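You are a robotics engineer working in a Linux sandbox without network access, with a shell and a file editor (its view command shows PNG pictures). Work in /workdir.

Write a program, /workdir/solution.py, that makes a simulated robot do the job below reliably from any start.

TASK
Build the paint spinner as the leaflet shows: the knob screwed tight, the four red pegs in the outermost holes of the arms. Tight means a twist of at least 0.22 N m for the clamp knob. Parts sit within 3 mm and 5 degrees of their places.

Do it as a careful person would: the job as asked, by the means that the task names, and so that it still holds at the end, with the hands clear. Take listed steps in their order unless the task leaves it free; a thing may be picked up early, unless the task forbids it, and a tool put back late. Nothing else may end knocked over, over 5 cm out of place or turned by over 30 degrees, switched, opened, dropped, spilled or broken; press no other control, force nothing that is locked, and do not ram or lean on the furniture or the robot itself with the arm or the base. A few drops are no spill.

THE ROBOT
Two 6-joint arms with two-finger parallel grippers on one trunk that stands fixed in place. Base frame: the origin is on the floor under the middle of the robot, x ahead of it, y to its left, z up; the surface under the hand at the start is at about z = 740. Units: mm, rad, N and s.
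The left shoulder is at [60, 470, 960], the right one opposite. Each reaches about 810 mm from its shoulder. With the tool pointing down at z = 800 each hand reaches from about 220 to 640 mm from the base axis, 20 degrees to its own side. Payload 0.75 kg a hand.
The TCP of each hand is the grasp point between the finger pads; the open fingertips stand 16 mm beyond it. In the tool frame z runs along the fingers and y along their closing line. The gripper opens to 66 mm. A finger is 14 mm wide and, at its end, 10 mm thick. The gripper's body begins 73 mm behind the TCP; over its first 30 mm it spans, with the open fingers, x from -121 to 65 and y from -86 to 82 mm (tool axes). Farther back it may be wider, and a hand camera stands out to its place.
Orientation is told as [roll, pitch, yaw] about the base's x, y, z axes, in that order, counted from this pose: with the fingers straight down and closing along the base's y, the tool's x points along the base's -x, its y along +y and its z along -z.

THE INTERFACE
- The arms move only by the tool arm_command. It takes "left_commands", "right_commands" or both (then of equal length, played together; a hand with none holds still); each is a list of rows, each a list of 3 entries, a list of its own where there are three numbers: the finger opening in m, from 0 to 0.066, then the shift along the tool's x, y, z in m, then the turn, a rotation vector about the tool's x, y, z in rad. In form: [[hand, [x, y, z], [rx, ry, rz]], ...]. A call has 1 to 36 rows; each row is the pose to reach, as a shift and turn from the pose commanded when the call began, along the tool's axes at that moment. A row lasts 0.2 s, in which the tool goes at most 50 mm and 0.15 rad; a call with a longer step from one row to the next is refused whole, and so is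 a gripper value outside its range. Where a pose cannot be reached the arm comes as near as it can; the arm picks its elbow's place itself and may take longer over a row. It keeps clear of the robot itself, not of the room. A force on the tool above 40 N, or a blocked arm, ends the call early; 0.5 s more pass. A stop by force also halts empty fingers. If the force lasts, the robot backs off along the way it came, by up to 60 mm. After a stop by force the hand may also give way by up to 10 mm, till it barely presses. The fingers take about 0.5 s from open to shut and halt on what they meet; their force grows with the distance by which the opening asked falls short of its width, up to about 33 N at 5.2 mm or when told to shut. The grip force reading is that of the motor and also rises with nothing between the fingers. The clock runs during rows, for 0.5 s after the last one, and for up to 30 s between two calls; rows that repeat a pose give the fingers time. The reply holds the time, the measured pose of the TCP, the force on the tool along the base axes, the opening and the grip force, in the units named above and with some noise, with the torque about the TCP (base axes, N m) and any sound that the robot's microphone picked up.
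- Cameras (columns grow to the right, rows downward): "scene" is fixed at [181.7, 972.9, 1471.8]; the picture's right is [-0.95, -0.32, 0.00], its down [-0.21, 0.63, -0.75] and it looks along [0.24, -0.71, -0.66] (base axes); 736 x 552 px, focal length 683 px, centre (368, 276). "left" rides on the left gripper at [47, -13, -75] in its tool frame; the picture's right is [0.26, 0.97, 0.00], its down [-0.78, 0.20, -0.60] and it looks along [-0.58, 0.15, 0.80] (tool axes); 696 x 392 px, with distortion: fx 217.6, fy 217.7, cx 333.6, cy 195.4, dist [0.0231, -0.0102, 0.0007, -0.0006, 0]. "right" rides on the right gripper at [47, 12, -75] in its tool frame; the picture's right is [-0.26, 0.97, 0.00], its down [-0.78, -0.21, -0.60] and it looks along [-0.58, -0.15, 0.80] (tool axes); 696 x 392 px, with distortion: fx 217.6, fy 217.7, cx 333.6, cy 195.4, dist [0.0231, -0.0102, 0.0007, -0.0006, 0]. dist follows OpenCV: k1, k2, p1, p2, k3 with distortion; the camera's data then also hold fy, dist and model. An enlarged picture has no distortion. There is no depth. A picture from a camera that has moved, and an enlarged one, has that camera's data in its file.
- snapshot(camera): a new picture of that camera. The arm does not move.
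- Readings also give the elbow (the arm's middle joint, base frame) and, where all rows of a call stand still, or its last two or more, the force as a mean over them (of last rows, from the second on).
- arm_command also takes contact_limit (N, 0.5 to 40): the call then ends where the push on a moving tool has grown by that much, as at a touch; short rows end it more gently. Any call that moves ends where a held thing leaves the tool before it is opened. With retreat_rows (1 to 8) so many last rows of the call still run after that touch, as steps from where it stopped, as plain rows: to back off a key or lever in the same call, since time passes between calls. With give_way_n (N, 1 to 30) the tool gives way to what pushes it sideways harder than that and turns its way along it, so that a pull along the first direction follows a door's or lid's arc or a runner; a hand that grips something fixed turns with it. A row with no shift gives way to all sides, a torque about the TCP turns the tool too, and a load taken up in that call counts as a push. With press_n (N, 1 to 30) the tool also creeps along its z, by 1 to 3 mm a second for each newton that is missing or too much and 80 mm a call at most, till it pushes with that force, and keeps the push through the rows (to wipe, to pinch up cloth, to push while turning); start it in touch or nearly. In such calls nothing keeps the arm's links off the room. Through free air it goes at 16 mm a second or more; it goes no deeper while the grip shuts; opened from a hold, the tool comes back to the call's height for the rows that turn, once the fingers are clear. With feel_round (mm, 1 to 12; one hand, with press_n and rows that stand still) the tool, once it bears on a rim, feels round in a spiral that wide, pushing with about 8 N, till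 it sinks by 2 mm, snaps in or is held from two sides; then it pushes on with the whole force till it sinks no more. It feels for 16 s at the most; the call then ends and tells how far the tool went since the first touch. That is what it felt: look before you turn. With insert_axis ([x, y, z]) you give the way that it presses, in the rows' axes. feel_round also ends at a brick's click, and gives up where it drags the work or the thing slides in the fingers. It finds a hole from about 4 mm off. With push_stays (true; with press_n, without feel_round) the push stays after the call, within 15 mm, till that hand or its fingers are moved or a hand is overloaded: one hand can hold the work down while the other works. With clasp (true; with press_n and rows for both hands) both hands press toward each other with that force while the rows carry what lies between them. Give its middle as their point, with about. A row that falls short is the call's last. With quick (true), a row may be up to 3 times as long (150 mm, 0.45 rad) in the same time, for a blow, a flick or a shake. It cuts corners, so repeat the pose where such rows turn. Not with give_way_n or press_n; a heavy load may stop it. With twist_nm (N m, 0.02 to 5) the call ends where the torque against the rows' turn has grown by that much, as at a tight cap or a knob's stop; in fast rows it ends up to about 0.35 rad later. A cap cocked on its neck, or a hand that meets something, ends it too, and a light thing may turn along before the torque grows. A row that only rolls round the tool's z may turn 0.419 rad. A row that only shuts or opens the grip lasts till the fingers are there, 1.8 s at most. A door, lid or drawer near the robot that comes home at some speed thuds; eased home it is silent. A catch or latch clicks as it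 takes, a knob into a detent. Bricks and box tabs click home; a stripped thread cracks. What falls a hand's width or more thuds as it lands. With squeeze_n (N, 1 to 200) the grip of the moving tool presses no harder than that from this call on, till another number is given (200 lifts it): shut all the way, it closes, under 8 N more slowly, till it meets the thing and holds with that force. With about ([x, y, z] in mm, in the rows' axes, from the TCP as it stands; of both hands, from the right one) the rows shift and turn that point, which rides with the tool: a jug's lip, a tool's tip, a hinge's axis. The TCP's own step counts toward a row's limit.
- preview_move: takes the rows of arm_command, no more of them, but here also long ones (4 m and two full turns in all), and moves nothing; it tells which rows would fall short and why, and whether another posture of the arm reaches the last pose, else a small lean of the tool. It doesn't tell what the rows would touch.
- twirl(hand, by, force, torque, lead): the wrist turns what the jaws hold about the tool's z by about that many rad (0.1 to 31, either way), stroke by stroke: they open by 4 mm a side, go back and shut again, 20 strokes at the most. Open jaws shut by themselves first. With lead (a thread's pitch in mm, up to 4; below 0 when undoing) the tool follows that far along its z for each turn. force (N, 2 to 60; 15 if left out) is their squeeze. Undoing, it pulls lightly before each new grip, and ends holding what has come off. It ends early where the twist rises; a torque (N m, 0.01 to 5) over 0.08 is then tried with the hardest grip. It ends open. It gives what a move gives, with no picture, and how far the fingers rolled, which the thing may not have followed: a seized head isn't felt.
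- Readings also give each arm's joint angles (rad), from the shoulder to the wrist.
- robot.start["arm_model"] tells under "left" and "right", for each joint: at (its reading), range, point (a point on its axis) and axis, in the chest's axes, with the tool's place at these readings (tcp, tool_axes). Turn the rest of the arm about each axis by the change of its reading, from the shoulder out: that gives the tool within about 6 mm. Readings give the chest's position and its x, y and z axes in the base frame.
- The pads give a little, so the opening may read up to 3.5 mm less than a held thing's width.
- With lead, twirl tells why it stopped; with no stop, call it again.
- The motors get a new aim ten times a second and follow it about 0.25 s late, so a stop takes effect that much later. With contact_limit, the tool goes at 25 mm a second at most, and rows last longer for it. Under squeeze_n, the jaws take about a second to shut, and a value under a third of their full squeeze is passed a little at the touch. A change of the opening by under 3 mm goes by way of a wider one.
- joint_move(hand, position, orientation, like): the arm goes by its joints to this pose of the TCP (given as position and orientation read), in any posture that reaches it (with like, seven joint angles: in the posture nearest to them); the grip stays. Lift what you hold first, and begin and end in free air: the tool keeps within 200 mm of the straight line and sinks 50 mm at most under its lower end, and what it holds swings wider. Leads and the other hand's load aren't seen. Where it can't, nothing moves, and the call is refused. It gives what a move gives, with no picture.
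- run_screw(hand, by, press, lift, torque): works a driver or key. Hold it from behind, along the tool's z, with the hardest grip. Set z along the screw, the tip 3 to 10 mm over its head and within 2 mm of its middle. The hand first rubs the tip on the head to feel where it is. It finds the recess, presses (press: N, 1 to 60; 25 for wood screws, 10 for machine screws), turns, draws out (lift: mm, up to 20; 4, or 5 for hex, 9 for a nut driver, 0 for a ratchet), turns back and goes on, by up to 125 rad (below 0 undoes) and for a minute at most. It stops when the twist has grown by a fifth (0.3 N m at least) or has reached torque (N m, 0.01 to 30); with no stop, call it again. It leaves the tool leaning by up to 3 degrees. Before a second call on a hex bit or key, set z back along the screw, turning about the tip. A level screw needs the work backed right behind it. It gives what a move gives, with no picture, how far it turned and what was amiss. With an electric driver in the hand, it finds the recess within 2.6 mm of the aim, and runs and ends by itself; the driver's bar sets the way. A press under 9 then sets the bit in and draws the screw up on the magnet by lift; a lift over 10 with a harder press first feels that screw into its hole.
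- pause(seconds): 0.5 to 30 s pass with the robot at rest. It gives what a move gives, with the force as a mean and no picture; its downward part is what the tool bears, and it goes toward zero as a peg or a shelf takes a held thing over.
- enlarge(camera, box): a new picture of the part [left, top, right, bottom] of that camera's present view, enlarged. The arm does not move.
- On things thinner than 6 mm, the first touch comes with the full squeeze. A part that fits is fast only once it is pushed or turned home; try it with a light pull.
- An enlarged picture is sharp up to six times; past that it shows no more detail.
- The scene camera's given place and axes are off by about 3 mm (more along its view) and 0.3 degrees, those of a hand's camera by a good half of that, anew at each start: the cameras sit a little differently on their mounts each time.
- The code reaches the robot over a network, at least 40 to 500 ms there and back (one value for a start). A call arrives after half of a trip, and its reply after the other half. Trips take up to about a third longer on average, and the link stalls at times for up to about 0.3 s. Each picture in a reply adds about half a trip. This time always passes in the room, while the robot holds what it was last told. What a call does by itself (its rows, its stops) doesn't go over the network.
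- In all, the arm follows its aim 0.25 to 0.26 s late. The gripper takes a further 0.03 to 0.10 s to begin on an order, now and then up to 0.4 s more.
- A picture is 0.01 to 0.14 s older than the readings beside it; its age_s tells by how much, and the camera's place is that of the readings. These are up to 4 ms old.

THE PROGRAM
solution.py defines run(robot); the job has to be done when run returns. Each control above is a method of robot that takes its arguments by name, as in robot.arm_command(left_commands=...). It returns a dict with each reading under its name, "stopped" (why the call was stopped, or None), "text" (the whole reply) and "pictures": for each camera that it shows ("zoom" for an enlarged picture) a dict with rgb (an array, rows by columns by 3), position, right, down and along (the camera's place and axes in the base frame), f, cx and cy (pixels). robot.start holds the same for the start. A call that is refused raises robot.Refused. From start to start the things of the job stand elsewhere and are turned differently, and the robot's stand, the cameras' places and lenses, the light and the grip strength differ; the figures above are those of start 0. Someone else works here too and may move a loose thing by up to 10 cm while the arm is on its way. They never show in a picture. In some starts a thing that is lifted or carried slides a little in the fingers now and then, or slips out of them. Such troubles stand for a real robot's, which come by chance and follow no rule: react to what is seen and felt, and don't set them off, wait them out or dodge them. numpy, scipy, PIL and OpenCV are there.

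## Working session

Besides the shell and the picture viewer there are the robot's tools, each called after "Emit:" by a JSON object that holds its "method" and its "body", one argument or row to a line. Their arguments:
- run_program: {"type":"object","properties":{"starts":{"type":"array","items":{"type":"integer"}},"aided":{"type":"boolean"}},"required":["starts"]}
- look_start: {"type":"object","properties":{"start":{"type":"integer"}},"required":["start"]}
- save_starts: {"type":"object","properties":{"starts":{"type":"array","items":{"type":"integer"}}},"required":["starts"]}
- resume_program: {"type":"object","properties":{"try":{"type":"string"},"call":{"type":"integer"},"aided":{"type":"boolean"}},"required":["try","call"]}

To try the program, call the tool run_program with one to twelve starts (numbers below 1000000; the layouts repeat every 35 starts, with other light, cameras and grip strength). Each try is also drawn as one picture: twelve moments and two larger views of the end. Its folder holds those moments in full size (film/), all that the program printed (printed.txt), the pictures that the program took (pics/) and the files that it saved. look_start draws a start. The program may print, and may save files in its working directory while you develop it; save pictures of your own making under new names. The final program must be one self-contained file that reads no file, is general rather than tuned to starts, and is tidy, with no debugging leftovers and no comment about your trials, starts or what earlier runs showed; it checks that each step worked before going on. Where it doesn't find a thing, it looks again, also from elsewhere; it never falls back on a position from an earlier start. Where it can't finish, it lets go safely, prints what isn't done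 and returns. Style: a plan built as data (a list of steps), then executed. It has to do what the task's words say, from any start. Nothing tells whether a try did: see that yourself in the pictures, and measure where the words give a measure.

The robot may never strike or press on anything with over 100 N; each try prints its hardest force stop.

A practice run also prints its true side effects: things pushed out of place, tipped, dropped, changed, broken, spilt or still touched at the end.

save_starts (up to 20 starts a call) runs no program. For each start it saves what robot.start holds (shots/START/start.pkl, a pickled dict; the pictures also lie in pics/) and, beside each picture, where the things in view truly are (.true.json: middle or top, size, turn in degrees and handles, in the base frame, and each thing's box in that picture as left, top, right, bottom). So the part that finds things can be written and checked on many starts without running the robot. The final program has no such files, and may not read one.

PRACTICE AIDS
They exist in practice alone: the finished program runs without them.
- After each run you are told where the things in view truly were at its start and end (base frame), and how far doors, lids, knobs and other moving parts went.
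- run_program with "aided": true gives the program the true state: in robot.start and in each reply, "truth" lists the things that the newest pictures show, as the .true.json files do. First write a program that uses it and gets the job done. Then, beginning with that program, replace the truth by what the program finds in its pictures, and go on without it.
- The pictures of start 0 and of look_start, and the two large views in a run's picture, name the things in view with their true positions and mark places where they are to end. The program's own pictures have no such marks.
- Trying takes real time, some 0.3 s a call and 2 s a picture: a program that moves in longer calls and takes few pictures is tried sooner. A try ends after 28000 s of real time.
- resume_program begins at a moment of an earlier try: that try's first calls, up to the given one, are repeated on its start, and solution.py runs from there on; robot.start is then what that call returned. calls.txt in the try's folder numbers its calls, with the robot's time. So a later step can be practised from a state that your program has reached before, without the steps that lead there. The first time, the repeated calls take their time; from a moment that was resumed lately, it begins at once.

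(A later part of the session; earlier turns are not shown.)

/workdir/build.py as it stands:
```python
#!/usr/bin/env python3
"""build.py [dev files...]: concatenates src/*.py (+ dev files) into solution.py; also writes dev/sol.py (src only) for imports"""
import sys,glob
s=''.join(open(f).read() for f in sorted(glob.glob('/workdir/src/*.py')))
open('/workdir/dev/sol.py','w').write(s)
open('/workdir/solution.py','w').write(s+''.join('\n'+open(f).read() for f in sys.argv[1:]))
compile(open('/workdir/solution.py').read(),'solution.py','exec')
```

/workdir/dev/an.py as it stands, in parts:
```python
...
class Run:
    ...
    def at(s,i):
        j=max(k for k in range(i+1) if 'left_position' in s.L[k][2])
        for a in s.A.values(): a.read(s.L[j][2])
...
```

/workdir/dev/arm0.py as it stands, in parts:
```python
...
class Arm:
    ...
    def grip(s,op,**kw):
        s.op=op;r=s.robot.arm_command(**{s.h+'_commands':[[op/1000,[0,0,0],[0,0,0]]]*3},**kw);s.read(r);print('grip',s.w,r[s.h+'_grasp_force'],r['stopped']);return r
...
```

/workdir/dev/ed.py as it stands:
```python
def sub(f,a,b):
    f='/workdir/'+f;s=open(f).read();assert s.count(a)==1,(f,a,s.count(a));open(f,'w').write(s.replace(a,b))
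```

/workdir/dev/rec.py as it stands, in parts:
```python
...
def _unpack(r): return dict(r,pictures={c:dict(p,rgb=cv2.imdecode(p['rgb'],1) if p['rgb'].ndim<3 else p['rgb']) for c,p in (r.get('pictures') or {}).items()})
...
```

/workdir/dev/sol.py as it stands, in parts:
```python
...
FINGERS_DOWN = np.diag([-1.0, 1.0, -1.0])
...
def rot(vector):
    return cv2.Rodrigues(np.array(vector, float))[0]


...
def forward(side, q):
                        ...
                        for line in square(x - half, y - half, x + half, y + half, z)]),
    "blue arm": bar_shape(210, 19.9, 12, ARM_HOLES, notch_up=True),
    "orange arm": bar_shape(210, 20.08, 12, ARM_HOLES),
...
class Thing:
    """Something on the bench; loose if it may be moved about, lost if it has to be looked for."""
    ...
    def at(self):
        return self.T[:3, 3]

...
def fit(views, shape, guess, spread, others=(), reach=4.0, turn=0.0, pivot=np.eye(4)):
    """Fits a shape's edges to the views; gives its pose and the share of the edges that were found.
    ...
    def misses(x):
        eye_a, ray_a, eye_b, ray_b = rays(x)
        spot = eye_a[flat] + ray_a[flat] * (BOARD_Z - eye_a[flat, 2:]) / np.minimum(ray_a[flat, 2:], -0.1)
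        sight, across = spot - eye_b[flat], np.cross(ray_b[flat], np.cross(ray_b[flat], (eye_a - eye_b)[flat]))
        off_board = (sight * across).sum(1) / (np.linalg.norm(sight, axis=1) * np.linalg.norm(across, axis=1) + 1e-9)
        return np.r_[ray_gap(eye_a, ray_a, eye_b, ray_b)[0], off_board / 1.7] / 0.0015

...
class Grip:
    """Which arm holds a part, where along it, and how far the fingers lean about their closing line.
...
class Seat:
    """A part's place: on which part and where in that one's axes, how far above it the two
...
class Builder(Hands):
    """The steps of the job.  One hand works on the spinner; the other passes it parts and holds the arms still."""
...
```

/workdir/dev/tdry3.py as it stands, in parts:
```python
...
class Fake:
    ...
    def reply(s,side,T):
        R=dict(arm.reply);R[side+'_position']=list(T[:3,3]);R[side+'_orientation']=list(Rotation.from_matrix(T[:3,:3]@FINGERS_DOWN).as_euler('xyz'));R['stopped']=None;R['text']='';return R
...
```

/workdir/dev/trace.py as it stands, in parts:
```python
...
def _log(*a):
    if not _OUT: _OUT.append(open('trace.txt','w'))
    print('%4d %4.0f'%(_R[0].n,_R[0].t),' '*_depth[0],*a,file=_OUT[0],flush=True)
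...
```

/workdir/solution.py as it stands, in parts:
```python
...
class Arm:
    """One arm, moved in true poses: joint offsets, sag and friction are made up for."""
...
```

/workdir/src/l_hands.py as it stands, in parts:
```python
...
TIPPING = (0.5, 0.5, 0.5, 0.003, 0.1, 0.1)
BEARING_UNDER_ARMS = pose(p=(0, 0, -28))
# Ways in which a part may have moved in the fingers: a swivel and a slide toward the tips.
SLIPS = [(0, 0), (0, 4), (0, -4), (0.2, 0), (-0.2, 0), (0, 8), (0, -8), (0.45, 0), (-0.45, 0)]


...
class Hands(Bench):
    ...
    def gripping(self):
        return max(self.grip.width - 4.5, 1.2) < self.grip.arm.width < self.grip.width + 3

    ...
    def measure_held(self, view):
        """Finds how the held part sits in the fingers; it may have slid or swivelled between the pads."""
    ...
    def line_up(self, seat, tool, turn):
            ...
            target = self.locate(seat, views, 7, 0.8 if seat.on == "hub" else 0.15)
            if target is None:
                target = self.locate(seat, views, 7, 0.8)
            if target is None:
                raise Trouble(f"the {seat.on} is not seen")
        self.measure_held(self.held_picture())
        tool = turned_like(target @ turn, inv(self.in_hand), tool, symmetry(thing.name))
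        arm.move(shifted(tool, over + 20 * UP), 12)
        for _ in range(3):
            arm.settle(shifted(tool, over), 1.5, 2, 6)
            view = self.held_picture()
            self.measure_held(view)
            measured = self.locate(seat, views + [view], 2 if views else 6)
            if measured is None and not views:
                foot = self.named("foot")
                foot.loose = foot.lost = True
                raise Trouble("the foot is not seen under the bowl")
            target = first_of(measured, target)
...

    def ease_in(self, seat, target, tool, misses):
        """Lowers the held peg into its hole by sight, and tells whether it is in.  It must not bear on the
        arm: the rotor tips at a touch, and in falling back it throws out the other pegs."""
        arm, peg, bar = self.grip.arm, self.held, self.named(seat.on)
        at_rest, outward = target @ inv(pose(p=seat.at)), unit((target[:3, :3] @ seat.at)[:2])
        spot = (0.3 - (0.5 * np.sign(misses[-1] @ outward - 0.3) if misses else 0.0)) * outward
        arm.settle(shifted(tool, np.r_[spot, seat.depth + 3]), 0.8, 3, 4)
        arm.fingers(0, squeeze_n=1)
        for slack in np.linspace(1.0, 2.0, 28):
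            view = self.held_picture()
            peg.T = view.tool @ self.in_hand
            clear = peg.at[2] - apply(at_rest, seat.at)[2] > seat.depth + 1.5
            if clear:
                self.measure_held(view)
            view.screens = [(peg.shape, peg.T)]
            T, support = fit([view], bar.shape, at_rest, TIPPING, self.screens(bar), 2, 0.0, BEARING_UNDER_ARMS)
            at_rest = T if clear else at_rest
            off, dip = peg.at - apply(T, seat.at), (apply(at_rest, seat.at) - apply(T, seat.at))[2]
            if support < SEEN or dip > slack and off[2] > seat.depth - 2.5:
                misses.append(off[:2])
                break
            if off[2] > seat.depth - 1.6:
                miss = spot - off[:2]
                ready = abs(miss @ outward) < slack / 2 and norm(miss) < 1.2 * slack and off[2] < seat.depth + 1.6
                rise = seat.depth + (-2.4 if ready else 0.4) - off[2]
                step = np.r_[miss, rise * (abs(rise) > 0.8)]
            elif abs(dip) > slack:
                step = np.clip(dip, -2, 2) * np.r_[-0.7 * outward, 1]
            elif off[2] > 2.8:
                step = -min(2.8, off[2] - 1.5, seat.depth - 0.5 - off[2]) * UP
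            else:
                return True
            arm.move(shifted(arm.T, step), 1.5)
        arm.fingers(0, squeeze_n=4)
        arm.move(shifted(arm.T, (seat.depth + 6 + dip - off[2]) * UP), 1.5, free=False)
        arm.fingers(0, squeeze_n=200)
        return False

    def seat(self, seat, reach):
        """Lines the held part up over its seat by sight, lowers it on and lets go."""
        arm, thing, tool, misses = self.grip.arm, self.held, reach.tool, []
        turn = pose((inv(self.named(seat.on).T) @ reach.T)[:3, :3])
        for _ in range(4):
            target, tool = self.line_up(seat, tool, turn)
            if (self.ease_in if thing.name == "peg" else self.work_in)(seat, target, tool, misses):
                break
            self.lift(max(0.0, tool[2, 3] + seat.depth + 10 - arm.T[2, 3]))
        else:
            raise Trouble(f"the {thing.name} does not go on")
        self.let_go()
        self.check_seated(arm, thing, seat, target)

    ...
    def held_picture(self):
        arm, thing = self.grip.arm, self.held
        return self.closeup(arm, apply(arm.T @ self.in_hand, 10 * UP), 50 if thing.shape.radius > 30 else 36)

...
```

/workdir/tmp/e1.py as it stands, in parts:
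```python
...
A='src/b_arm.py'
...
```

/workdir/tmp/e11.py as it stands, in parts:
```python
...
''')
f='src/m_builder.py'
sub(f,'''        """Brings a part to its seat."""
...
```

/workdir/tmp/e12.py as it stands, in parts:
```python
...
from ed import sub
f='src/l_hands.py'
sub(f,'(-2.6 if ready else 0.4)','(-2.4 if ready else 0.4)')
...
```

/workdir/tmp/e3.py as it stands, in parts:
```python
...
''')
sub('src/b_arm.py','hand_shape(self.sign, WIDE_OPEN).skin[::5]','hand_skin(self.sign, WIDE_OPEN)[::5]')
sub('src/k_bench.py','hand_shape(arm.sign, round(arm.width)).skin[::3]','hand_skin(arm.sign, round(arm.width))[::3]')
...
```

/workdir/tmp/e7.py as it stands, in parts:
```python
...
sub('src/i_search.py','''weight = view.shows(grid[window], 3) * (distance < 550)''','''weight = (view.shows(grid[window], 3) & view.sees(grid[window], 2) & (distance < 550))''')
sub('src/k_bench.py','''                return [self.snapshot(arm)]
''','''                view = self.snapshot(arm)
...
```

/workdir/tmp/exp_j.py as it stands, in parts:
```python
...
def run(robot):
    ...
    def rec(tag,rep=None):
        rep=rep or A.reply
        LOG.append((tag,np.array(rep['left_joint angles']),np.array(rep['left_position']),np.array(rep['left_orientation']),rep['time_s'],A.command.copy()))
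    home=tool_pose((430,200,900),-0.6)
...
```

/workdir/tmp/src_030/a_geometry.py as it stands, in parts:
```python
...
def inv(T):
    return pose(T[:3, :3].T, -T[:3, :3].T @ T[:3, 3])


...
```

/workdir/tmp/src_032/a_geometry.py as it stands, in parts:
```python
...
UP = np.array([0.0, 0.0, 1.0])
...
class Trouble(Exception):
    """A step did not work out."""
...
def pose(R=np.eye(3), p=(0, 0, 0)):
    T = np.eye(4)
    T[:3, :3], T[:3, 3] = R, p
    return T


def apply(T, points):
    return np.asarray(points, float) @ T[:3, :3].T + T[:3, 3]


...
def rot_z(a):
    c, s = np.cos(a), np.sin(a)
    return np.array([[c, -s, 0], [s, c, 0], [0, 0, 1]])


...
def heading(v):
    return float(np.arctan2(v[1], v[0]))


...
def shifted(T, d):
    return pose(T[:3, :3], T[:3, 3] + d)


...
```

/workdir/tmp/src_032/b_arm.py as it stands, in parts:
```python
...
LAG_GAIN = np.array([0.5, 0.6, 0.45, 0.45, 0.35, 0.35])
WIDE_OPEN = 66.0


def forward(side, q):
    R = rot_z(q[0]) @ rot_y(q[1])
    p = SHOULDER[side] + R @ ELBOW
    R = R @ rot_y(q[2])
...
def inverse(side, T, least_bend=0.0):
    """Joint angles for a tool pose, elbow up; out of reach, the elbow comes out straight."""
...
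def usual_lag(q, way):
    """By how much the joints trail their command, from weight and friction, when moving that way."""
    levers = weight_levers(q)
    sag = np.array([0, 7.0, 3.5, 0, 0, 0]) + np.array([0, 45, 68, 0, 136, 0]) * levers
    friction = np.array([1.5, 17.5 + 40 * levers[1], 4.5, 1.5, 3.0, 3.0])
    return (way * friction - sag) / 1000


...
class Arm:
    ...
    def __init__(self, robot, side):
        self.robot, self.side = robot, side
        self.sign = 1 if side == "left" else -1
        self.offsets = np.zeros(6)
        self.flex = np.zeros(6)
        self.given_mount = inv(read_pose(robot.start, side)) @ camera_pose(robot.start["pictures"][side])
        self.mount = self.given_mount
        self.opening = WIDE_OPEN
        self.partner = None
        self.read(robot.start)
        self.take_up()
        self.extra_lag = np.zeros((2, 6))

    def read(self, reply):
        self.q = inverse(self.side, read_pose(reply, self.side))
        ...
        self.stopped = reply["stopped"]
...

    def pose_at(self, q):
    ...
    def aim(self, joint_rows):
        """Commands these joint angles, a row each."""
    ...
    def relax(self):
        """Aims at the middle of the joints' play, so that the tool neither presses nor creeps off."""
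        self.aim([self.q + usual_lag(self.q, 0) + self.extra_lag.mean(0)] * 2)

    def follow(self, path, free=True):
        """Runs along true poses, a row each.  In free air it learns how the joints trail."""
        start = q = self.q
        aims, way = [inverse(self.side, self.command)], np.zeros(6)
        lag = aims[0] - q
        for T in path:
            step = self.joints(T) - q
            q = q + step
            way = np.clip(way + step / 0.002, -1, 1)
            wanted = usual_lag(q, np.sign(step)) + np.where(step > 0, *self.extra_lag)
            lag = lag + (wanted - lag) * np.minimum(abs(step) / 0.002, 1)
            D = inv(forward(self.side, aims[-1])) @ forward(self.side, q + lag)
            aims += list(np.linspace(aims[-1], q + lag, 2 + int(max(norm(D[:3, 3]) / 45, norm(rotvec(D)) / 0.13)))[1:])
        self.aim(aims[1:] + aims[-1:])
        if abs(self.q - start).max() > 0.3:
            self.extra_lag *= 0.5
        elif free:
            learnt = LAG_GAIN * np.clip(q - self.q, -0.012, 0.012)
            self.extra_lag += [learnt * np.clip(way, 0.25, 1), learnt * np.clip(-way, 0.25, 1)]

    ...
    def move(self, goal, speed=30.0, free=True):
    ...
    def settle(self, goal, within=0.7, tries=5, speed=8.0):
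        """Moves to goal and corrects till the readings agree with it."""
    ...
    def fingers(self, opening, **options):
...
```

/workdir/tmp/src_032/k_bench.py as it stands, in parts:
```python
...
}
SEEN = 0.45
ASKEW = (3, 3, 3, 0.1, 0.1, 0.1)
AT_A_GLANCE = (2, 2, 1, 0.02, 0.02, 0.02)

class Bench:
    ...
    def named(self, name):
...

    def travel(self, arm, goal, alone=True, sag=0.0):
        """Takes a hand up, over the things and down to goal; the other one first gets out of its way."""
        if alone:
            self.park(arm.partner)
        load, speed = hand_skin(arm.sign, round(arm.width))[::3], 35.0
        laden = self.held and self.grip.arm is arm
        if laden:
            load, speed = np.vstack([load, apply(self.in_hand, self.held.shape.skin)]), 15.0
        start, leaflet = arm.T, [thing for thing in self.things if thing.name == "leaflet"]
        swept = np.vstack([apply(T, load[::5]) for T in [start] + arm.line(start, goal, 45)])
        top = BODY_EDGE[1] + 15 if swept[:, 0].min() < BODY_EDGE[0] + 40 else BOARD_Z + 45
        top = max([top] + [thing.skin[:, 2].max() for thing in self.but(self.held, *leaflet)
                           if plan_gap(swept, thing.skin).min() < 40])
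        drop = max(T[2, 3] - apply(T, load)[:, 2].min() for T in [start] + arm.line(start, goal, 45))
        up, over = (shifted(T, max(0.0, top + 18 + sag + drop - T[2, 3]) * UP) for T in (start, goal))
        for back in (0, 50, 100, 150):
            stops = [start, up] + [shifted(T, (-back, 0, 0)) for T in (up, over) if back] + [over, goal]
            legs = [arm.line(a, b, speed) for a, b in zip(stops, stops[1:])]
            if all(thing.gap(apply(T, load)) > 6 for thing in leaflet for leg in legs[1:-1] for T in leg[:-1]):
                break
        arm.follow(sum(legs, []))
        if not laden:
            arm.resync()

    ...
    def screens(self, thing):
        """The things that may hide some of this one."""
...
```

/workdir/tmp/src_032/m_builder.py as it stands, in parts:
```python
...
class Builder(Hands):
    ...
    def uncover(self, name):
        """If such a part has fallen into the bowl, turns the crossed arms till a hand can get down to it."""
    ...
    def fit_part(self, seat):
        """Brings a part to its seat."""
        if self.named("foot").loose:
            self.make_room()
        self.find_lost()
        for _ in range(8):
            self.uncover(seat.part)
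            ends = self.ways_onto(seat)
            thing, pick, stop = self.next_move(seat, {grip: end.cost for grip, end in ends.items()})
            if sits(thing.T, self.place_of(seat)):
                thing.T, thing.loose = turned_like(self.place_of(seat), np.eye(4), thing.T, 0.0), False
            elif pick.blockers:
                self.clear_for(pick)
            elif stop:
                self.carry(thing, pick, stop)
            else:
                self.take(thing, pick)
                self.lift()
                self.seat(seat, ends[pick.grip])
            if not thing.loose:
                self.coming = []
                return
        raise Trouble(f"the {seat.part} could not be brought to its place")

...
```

```bash
cd /workdir && sed -n 1,30p src/a_geometry.py && cat > tmp/e5.py <<'EOF'
import sys;sys.path.insert(0,'dev')
from ed import sub
sub('src/b_arm.py','''WIDE_OPEN = 66.0
''','''WIDE_OPEN = 66.0
# A joint that friction holds still creeps toward its command.  The share of that lead which it makes up in one
# call, and the longest lead, over its friction, at which it does not break loose with a jerk:
CREEP_RATE = np.array([0.2, 0.08, 0.27, 0.2, 0.33, 0.2])
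CREEP_LEAD = np.array([0.8, 0.48, 0.55, 0.8, 0.6, 0.0])
''')
sub('src/b_arm.py','''        self.extra_lag = np.zeros((2, 6))
''','''        self.extra_lag, self.lead = np.zeros((2, 6)), np.zeros(6)
''')
sub('src/b_arm.py','''        self.aim([self.q + usual_lag(self.q, 0) + self.extra_lag.mean(0)] * 2)
''','''        self.aim([self.q + usual_lag(self.q, 0) + self.extra_lag.mean(0)] * 2)
        self.lead = np.zeros(6)

    def creep(self, shift, axes):
        """Lets the relaxed arm creep toward a shift along some axes, above all along the first: slowly but smoothly."""
        most, weights = CREEP_LEAD * (usual_lag(self.q, 1) - usual_lag(self.q, 0)), np.array([3, 1, 1])
        moves = np.array([self.pose_at(self.q + turn)[:3, 3] - self.T[:3, 3] for turn in np.diag(most * CREEP_RATE)]) @ axes
        lead = most * lsq_linear(np.vstack([(moves * weights).T, 0.1 * np.eye(6)]), np.r_[shift * weights, 0 * most], (-1, 1)).x
        self.aim([inverse(self.side, self.command) + lead - self.lead] * 12)
        self.lead = lead * (1 - CREEP_RATE)
''')
s=open('src/l_hands.py').read()
a=s.index('    def ease_in(');b=s.index('    def seat(self')
s=s[:a]+'''    def ease_in(self, seat, target, tool, misses):
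        """Lets the held peg creep into its hole by sight, and tells whether it is in.  It must not bear on the
        arm: the rotor tips at a touch, and in falling back it throws out the other pegs."""
        arm, peg, bar = self.grip.arm, self.held, self.named(seat.on)
        at_rest, axes = target @ inv(pose(p=seat.at)), rot_z(heading(target[:3, :3] @ seat.at))
        level, touches, backing = target[2, 3], 0, False
        arm.settle(shifted(tool, (seat.depth + 3) * UP), 0.8, 3, 4)
        arm.fingers(0, squeeze_n=1)
        arm.relax()
        for look in range(70):
            view = self.held_picture()
            peg.T = view.tool @ self.in_hand
            clear = peg.at[2] - level > seat.depth + 0.3
            if clear:
                self.measure_held(view)
            view.screens = [(peg.shape, peg.T)]
            T, support = fit([view], bar.shape, at_rest, TIPPING, self.screens(bar), 2, 0.0, BEARING_UNDER_ARMS)
            if support < SEEN or not self.gripping():
                break
            off, dip = (peg.at - apply(T, seat.at)) @ axes, level - apply(T, seat.at)[2]
            at_rest, level = T if clear else at_rest, level - dip * max(1 / (look + 1), 0.35 if clear else 0.1)
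            touches = touches + 1 if dip > 0.65 and look and not clear else 0
            if touches == 2 and not backing:
                misses.append(off[:2])
            backing, inside = touches == 2 or backing and not clear, off[2] < seat.depth - 3
            if inside and (dip < 0.35 if backing else off[2] < 3.5 and not touches):
                return True
            miss = np.array([RADIAL_AIMS[len(misses) % len(RADIAL_AIMS)] - off[0], 0 if inside else -off[1]])
            if clear and (abs(np.r_[miss, off[2] - seat.depth]) > (0.9, 1.6, 4.5)).any():
                arm.move(shifted(arm.T, axes @ np.r_[miss, seat.depth + 2.5 - off[2]]), 1.5)
                arm.relax()
            else:
                ready = inside or (abs(miss) < np.array([0.3, 0.9]) * max(1, off[2] - seat.depth + 1.4)).all()
                arm.creep(0.6 * np.r_[miss, 1 if backing else -1 if ready and not touches else 0], axes)
        arm.move(shifted(arm.T, (level + seat.depth + 6 - peg.at[2]) * UP), 1.5, free=False)
        arm.fingers(0, squeeze_n=200)
        return False

'''+s[b:]
open('src/l_hands.py','w').write(s)
sub('src/l_hands.py','''BEARING_UNDER_ARMS = pose(p=(0, 0, -28))
''','''BEARING_UNDER_ARMS = pose(p=(0, 0, -28))
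# How far outward of the middle of its hole a peg is aimed, at first and after each time that it has caught.
RADIAL_AIMS = (0.05, 0.05, -0.35, 0.45)
''')
sub('src/k_bench.py','''SEEN = 0.45
''','''SEEN = 0.45
ALLOWANCE = 3600.0  # s; after so long no new search or attempt is begun
''')
sub('src/k_bench.py','''    def travel(self, arm''','''    def check_time(self):
        if self.arms[0].reply["time_s"] > ALLOWANCE:
            raise Trouble("it takes too long")

    def travel(self, arm''')
sub('src/k_bench.py','''            for _ in range(3):
                views = views[-3:]''','''            self.check_time()
            for _ in range(3):
                views = views[-3:]''')
sub('src/m_builder.py','''        for _ in range(8):
            self.uncover(seat.part)''','''        for _ in range(8):
            self.check_time()
            self.uncover(seat.part)''')
EOF
python tmp/e5.py; grep -n "import" src/a_geometry.py
```

```text
"""Builds the paint spinner: foot, bowl, bearing, hub, two arms, knob and four pegs.

The hands first calibrate their joints and cameras from pictures of the bench.  Every part is
then found by fitting its edges, measured again in the fingers and checked after it is set.
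Lengths are in mm, angles in rad; a pose is a 4 x 4 matrix.
"""
import contextlib
import copy
import dataclasses
import functools
import itertools

import cv2
import numpy as np
from numpy.linalg import inv
from scipy.spatial import ConvexHull
from scipy.spatial.transform import Rotation

BOARD_Z = 746.0
TABLE_Z = 740.0
UP = np.array([0.0, 0.0, 1.0])
FINGERS_DOWN = np.diag([-1.0, 1.0, -1.0])


class Trouble(Exception):
    """A step did not work out."""


# ---------------------------------------------------------------- geometry

7:import contextlib
8:import copy
9:import dataclasses
10:import functools
11:import itertools
13:import cv2
14:import numpy as np
15:from numpy.linalg import inv
16:from scipy.spatial import ConvexHull
17:from scipy.spatial.transform import Rotation
```

```bash
cd /workdir && python - <<'EOF'
import sys;sys.path.insert(0,'dev')
from ed import sub
sub('src/a_geometry.py','from scipy.spatial import ConvexHull','from scipy.optimize import lsq_linear\nfrom scipy.spatial import ConvexHull')
EOF
./build.py; cat > dev/toy.py <<'EOF'
from an import *
import sol
rng=np.random.default_rng(0);r0=Run('032_start45');start=_unpack(r0.L[0][2])
class Rob:
    class Refused(Exception): pass
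    def __init__(s,q):
        s.start=start;s.q=q.copy();s.err=rng.normal(0,1,6)*np.array([.4,3,1.5,.4,1.2,.5])/1000+np.array([0,-.003,0,0,0,0]);s.F=(usual_lag(q,1)-usual_lag(q,0))*rng.uniform(.85,1.2,6)
        s.rho=-np.log(1-CREEP_RATE)/3*rng.uniform(.75,1.3,6);s.cmd=forward('left',q+usual_lag(q,0));s.t=0;s.tick=None
    def rep(s):
        T=forward('left',s.q);d=dict(start);d['left_position']=list(T[:3,3]+rng.normal(0,.08,3));d['left_orientation']=list(np.radians(np.degrees(Rotation.from_matrix(T[:3,:3]@FINGERS_DOWN).as_euler('xyz')).round(1)))
        d.update(left_opening=16,stopped=None,text='',time_s=s.t);return d
    def arm_command(s,left_commands,**k):
        for row in left_commands+[left_commands[-1]]*3:
            a=np.round(inverse('left',s.cmd@pose(rot(row[2]),1000*np.array(row[1])))/.001534)*.001534
            e=a-s.q-usual_lag(s.q,0)-s.err;loose=abs(e)>1.15*s.F
            s.q=s.q+np.where(loose,e-np.sign(e)*s.F*rng.uniform(.5,1.05,6),e*s.rho*.2);s.t+=.2;s.tick()
        s.cmd=s.cmd@pose(rot(row[2]),1000*np.array(row[1]));return s.rep()
out=[]
for trial in range(int(sys.argv[1])):
    q=np.array([[-0.76,0.68,1.23,0.28,1.22,1.66],[-0.58,0.44,1.62,0,1.12,0.89],[-0.61,0.12,2.1,0,0.91,-0.74]][trial%3]);tool=forward('left',q)
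    R=Rob(inverse('left',shifted(tool,24*UP)));B=Builder(R);A=B.arms[0];A.read(R.rep());A.command=R.cmd
    pegT=pose(p=tool[:3,3]-35*UP);B.in_hand=inv(tool)@pegT;seat=Seat('peg','blue arm',(92,0,1),11);target=pegT@pose(rot_z(rng.uniform(0,6.3)));barT=target@inv(pose(p=seat.at))
    peg=Thing('peg',pegT);B.things=[peg,Thing('blue arm',barT)];B.held=peg;B.grip=Grip(A,'peg',0,0)
    st=dict(dip=0,inn=False,maxdip=0,snap=0,n=0,side=0);bias=rng.normal(0,(.12,.3,.4));db=rng.normal(0,.15)
    def tick():
        o=(inv(target)@forward('left',R.q)@B.in_hand)[:3,3];old=st['dip']
        floor=0 if st['inn'] else 8.7+min(1.7,2*(abs(o[0])-.5)) if abs(o[0])>.5 or abs(o[1])>1.5 else 0
        st['dip']=max(0,floor-o[2]);st['inn']=o[2]+st['dip']<8.6;st['maxdip']=max(st['maxdip'],st['dip']);st['snap']=max(st['snap'],old-st['dip']);st['o']=o
        if st['inn']: st['side']=max(st['side'],abs(o[0]))
    R.tick=tick
    class V: pass
    def pic():
        v=V();v.tool=forward('left',R.q);st['n']+=1;R.t+=.7;return v
    B.held_picture=pic;B.measure_held=lambda v:None;B.screens=lambda t:[]
    def ff(*a):
        n=bias+rng.normal(0,(.12,.15,.27));n[2]+=db*(12-st['o'][2])/4-st['dip']
        if len(sys.argv)>2: print(st['o'].round(2),'dip %.1f'%st['dip'])
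        return barT@pose(p=n),1.0
    sol.fit=ff;m=[];ok=B.ease_in(seat,target,shifted(tool,rng.normal(0,.6,3)),m)
    out.append((ok,st['n'],R.t,len(m),st['maxdip'],st['snap'],st['side'],st['o'][2]))
out=np.array(out,float);np.set_printoptions(precision=2)
print('ok n t misses maxdip snap side z');print(out.mean(0));print(np.percentile(out,[2,10,50,90,98],axis=0));print('snap>.6',(out[:,5]>.6).mean())
EOF
cd dev && python toy.py 1 v | tr '\n' ';' | sed 's/  */ /g'; echo; time python toy.py 120
```

```text
Traceback (most recent call last):
  File "/workdir/dev/toy.py", line 3, in <module>
    rng=np.random.default_rng(0);r0=Run('032_start45');start=_unpack(r0.L[0][2])
                                                             ^^^^^^^
NameError: name '_unpack' is not defined
Traceback (most recent call last):
  File "/workdir/dev/toy.py", line 3, in <module>
    rng=np.random.default_rng(0);r0=Run('032_start45');start=_unpack(r0.L[0][2])
                                                             ^^^^^^^
NameError: name '_unpack' is not defined

real	0m1.090s
user	0m1.112s
sys	0m0.188s
```

```bash
cd /workdir/dev && sed -i 's/^import sol/import sol\nfrom an import _unpack/' toy.py && python toy.py 1 v | tr '\n' ';' | sed 's/  */ /g'; echo; time python toy.py 120
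```

```text
[-0.8 0.2 13.4] dip 0.0;[ 0.5 -0.6 15. ] dip 0.0;[ 0.2 -0.1 14.4] dip 0.0;[ 0.1 -0.1 13.9] dip 0.0;[ 0.2 0.1 13.3] dip 0.0;[-0. -0. 12.9] dip 0.0;[ 0.1 0.1 12.3] dip 0.0;[-0.1 0.2 11.8] dip 0.0;[-0.2 0.5 11.2] dip 0.0;[-0. 0.2 10.9] dip 0.0;[-0.2 0.3 10.4] dip 0.0;[-0.3 0.5 9.8] dip 0.0;[-0.1 0.2 9.6] dip 0.0;[0. 0.3 9.1] dip 0.0;[-0.1 0.2 8.7] dip 0.0;[-0. 0.2 8.2] dip 0.0;[0.1 0.4 7.7] dip 0.0;[0.1 0.4 7.1] dip 0.0;[-0.1 0.5 6.6] dip 0.0;[0. 0.5 6.2] dip 0.0;[-0.1 0.8 5.6] dip 0.0;[-0.1 0.8 5. ] dip 0.0;[-0. 0.9 4.5] dip 0.0;[0. 1.1 4. ] dip 0.0;[0. 1.2 3.4] dip 0.0;ok n t misses maxdip snap side z;[ 1. 25. 92.3 0. 0. 0. 0.15 3.38];[[ 1. 25. 92.3 0. 0. 0. 0.15 3.38]; [ 1. 25. 92.3 0. 0. 0. 0.15 3.38]; [ 1. 25. 92.3 0. 0. 0. 0.15 3.38]; [ 1. 25. 92.3 0. 0. 0. 0.15 3.38]; [ 1. 25. 92.3 0. 0. 0. 0.15 3.38]];snap>.6 0.0;
ok n t misses maxdip snap side z
[  1.    30.99 116.88   0.     0.33   0.28   0.31   3.34]
[[  1.    19.38  74.63   0.     0.     0.     0.14   2.06]
 [  1.    21.    80.68   0.     0.     0.     0.18   2.47]
 [  1.    28.5  107.25   0.     0.     0.     0.29   3.37]
 [  1.    44.1  163.89   0.     1.35   1.28   0.47   4.17]
 [  1.    49.   182.22   0.     3.21   2.97   0.58   4.67]]
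snap>.6 0.125
real	1m3.406s
user	1m3.348s
sys	0m0.140s
```

```bash
cd /workdir && python - <<'EOF'
import sys;sys.path.insert(0,'dev')
from ed import sub
s=open('src/b_arm.py').read()
a=s.index('    def creep(');b=s.index('    def follow(')
s=s[:a]+'''    def creep(self, shift, axes):
        """Lets the relaxed arm creep toward a shift along some axes, above all along the first: slowly but smoothly.
        How far it sinks tells what lead the shoulder truly has."""
        most, start = CREEP_LEAD * (usual_lag(self.q, 1) - usual_lag(self.q, 0)), self.T[:3, 3]
        moves = np.array([self.pose_at(self.q + turn)[:3, 3] - start for turn in np.diag(most * CREEP_RATE)])
        weighted = axes * (3, 1, 1)
        share = lsq_linear(np.vstack([(moves @ weighted).T, 0.1 * np.eye(6)]), np.r_[axes @ shift @ weighted, 0 * most], (-1, 1)).x
        self.aim([inverse(self.side, self.command) + share * most - self.lead] * 12)
        share[1] += 0.35 * np.clip((self.T[2, 3] - start[2] - share @ moves[:, 2]) / moves[1, 2], -0.8, 0.8)
        self.lead = share * most * (1 - CREEP_RATE)

'''+s[b:]
s=s.replace('[0.8, 0.48, 0.55','[0.8, 0.56, 0.55')
open('src/b_arm.py','w').write(s)
sub('dev/toy.py','rng.uniform(.5,1.05,6)','rng.uniform(.75,1.1,6)')
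sub('dev/toy.py',"        if st['inn']: st","        if not st['n']: st['maxdip']=st['snap']=0\n        if st['inn']: st")
EOF
./build.py; cd dev;time python toy.py 120
```

```text
ok n t misses maxdip snap side z
[  1.    28.62 107.85   0.     0.02   0.01   0.29   3.32]
[[  1.    18.38  70.81   0.     0.     0.     0.14   1.99]
 [  1.    21.    79.4    0.     0.     0.     0.16   2.72]
 [  1.    26.5  100.35   0.     0.     0.     0.28   3.34]
 [  1.    39.   147.1    0.     0.     0.     0.44   3.91]
 [  1.    45.   167.3    0.     0.33   0.14   0.53   4.52]]
snap>.6 0.008333333333333333
real	1m1.912s
user	1m1.059s
sys	0m0.192s
```

```bash
cd /workdir && cat > dev/extra.py <<'EOF'


# ---- dev: time cap and creep log
ALLOWANCE=3100.0
import sys as _sys
_creep=Arm.creep;_CR=[]
def _cr(self,shift,axes):
    L=_sys._getframe(1).f_locals;T0=self.T;_creep(self,shift,axes);went=(self.T[:3,3]-T0[:3,3])@axes
    bl=[t['tilt'] for t in (_R[0].truth or []) if 'blue' in t['name']]
    _log('   creep off %5.2f %5.2f %5.2f dip %5.2f'%(*L['off'],L['dip']),'want %5.2f %5.2f %5.2f'%tuple(shift),'went %5.2f %5.2f %5.2f'%tuple(went),'w %.1f'%self.width,'CLEAR'*int(L['clear']),'TOUCH'*L['touches'],'BACK'*int(L['backing']),*bl)
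    _CR.append((_R[0].n,L['look'],L['off'],L['dip'],shift,went,axes,self.q,self.lead,L['touches'],L['backing'],L['clear']));_pk.dump(_CR,open('creep.pkl','wb'))
Arm.creep=_cr
EOF
rm -rf tmp/src_036; cp -r src tmp/src_036; ./build.py dev/rec.py dev/trace.py dev/extra.py && python dev/lint.py | tail -15; python -c "
import solution" ; df -h /workdir | tail -1; free -m
```

```text
unused local these but
unused local speed travel
unused local back travel
unused local thing screens
unused local fixed make_room
unused local name uncover
unused local way push_rotor
unused local k push_rotor
unused local yaw push_rotor
unused local sink roll
unused globals {'run'}
unused methods set()
unknown self attrs set()
stored never read {'angle'}
long lines 3
/dev/vda        252G  7.2G   75G   9% /
               total        used        free      shared  buff/cache   available
Mem:            3987         378        3468          13         379        3609
Swap:              0           0           0
```

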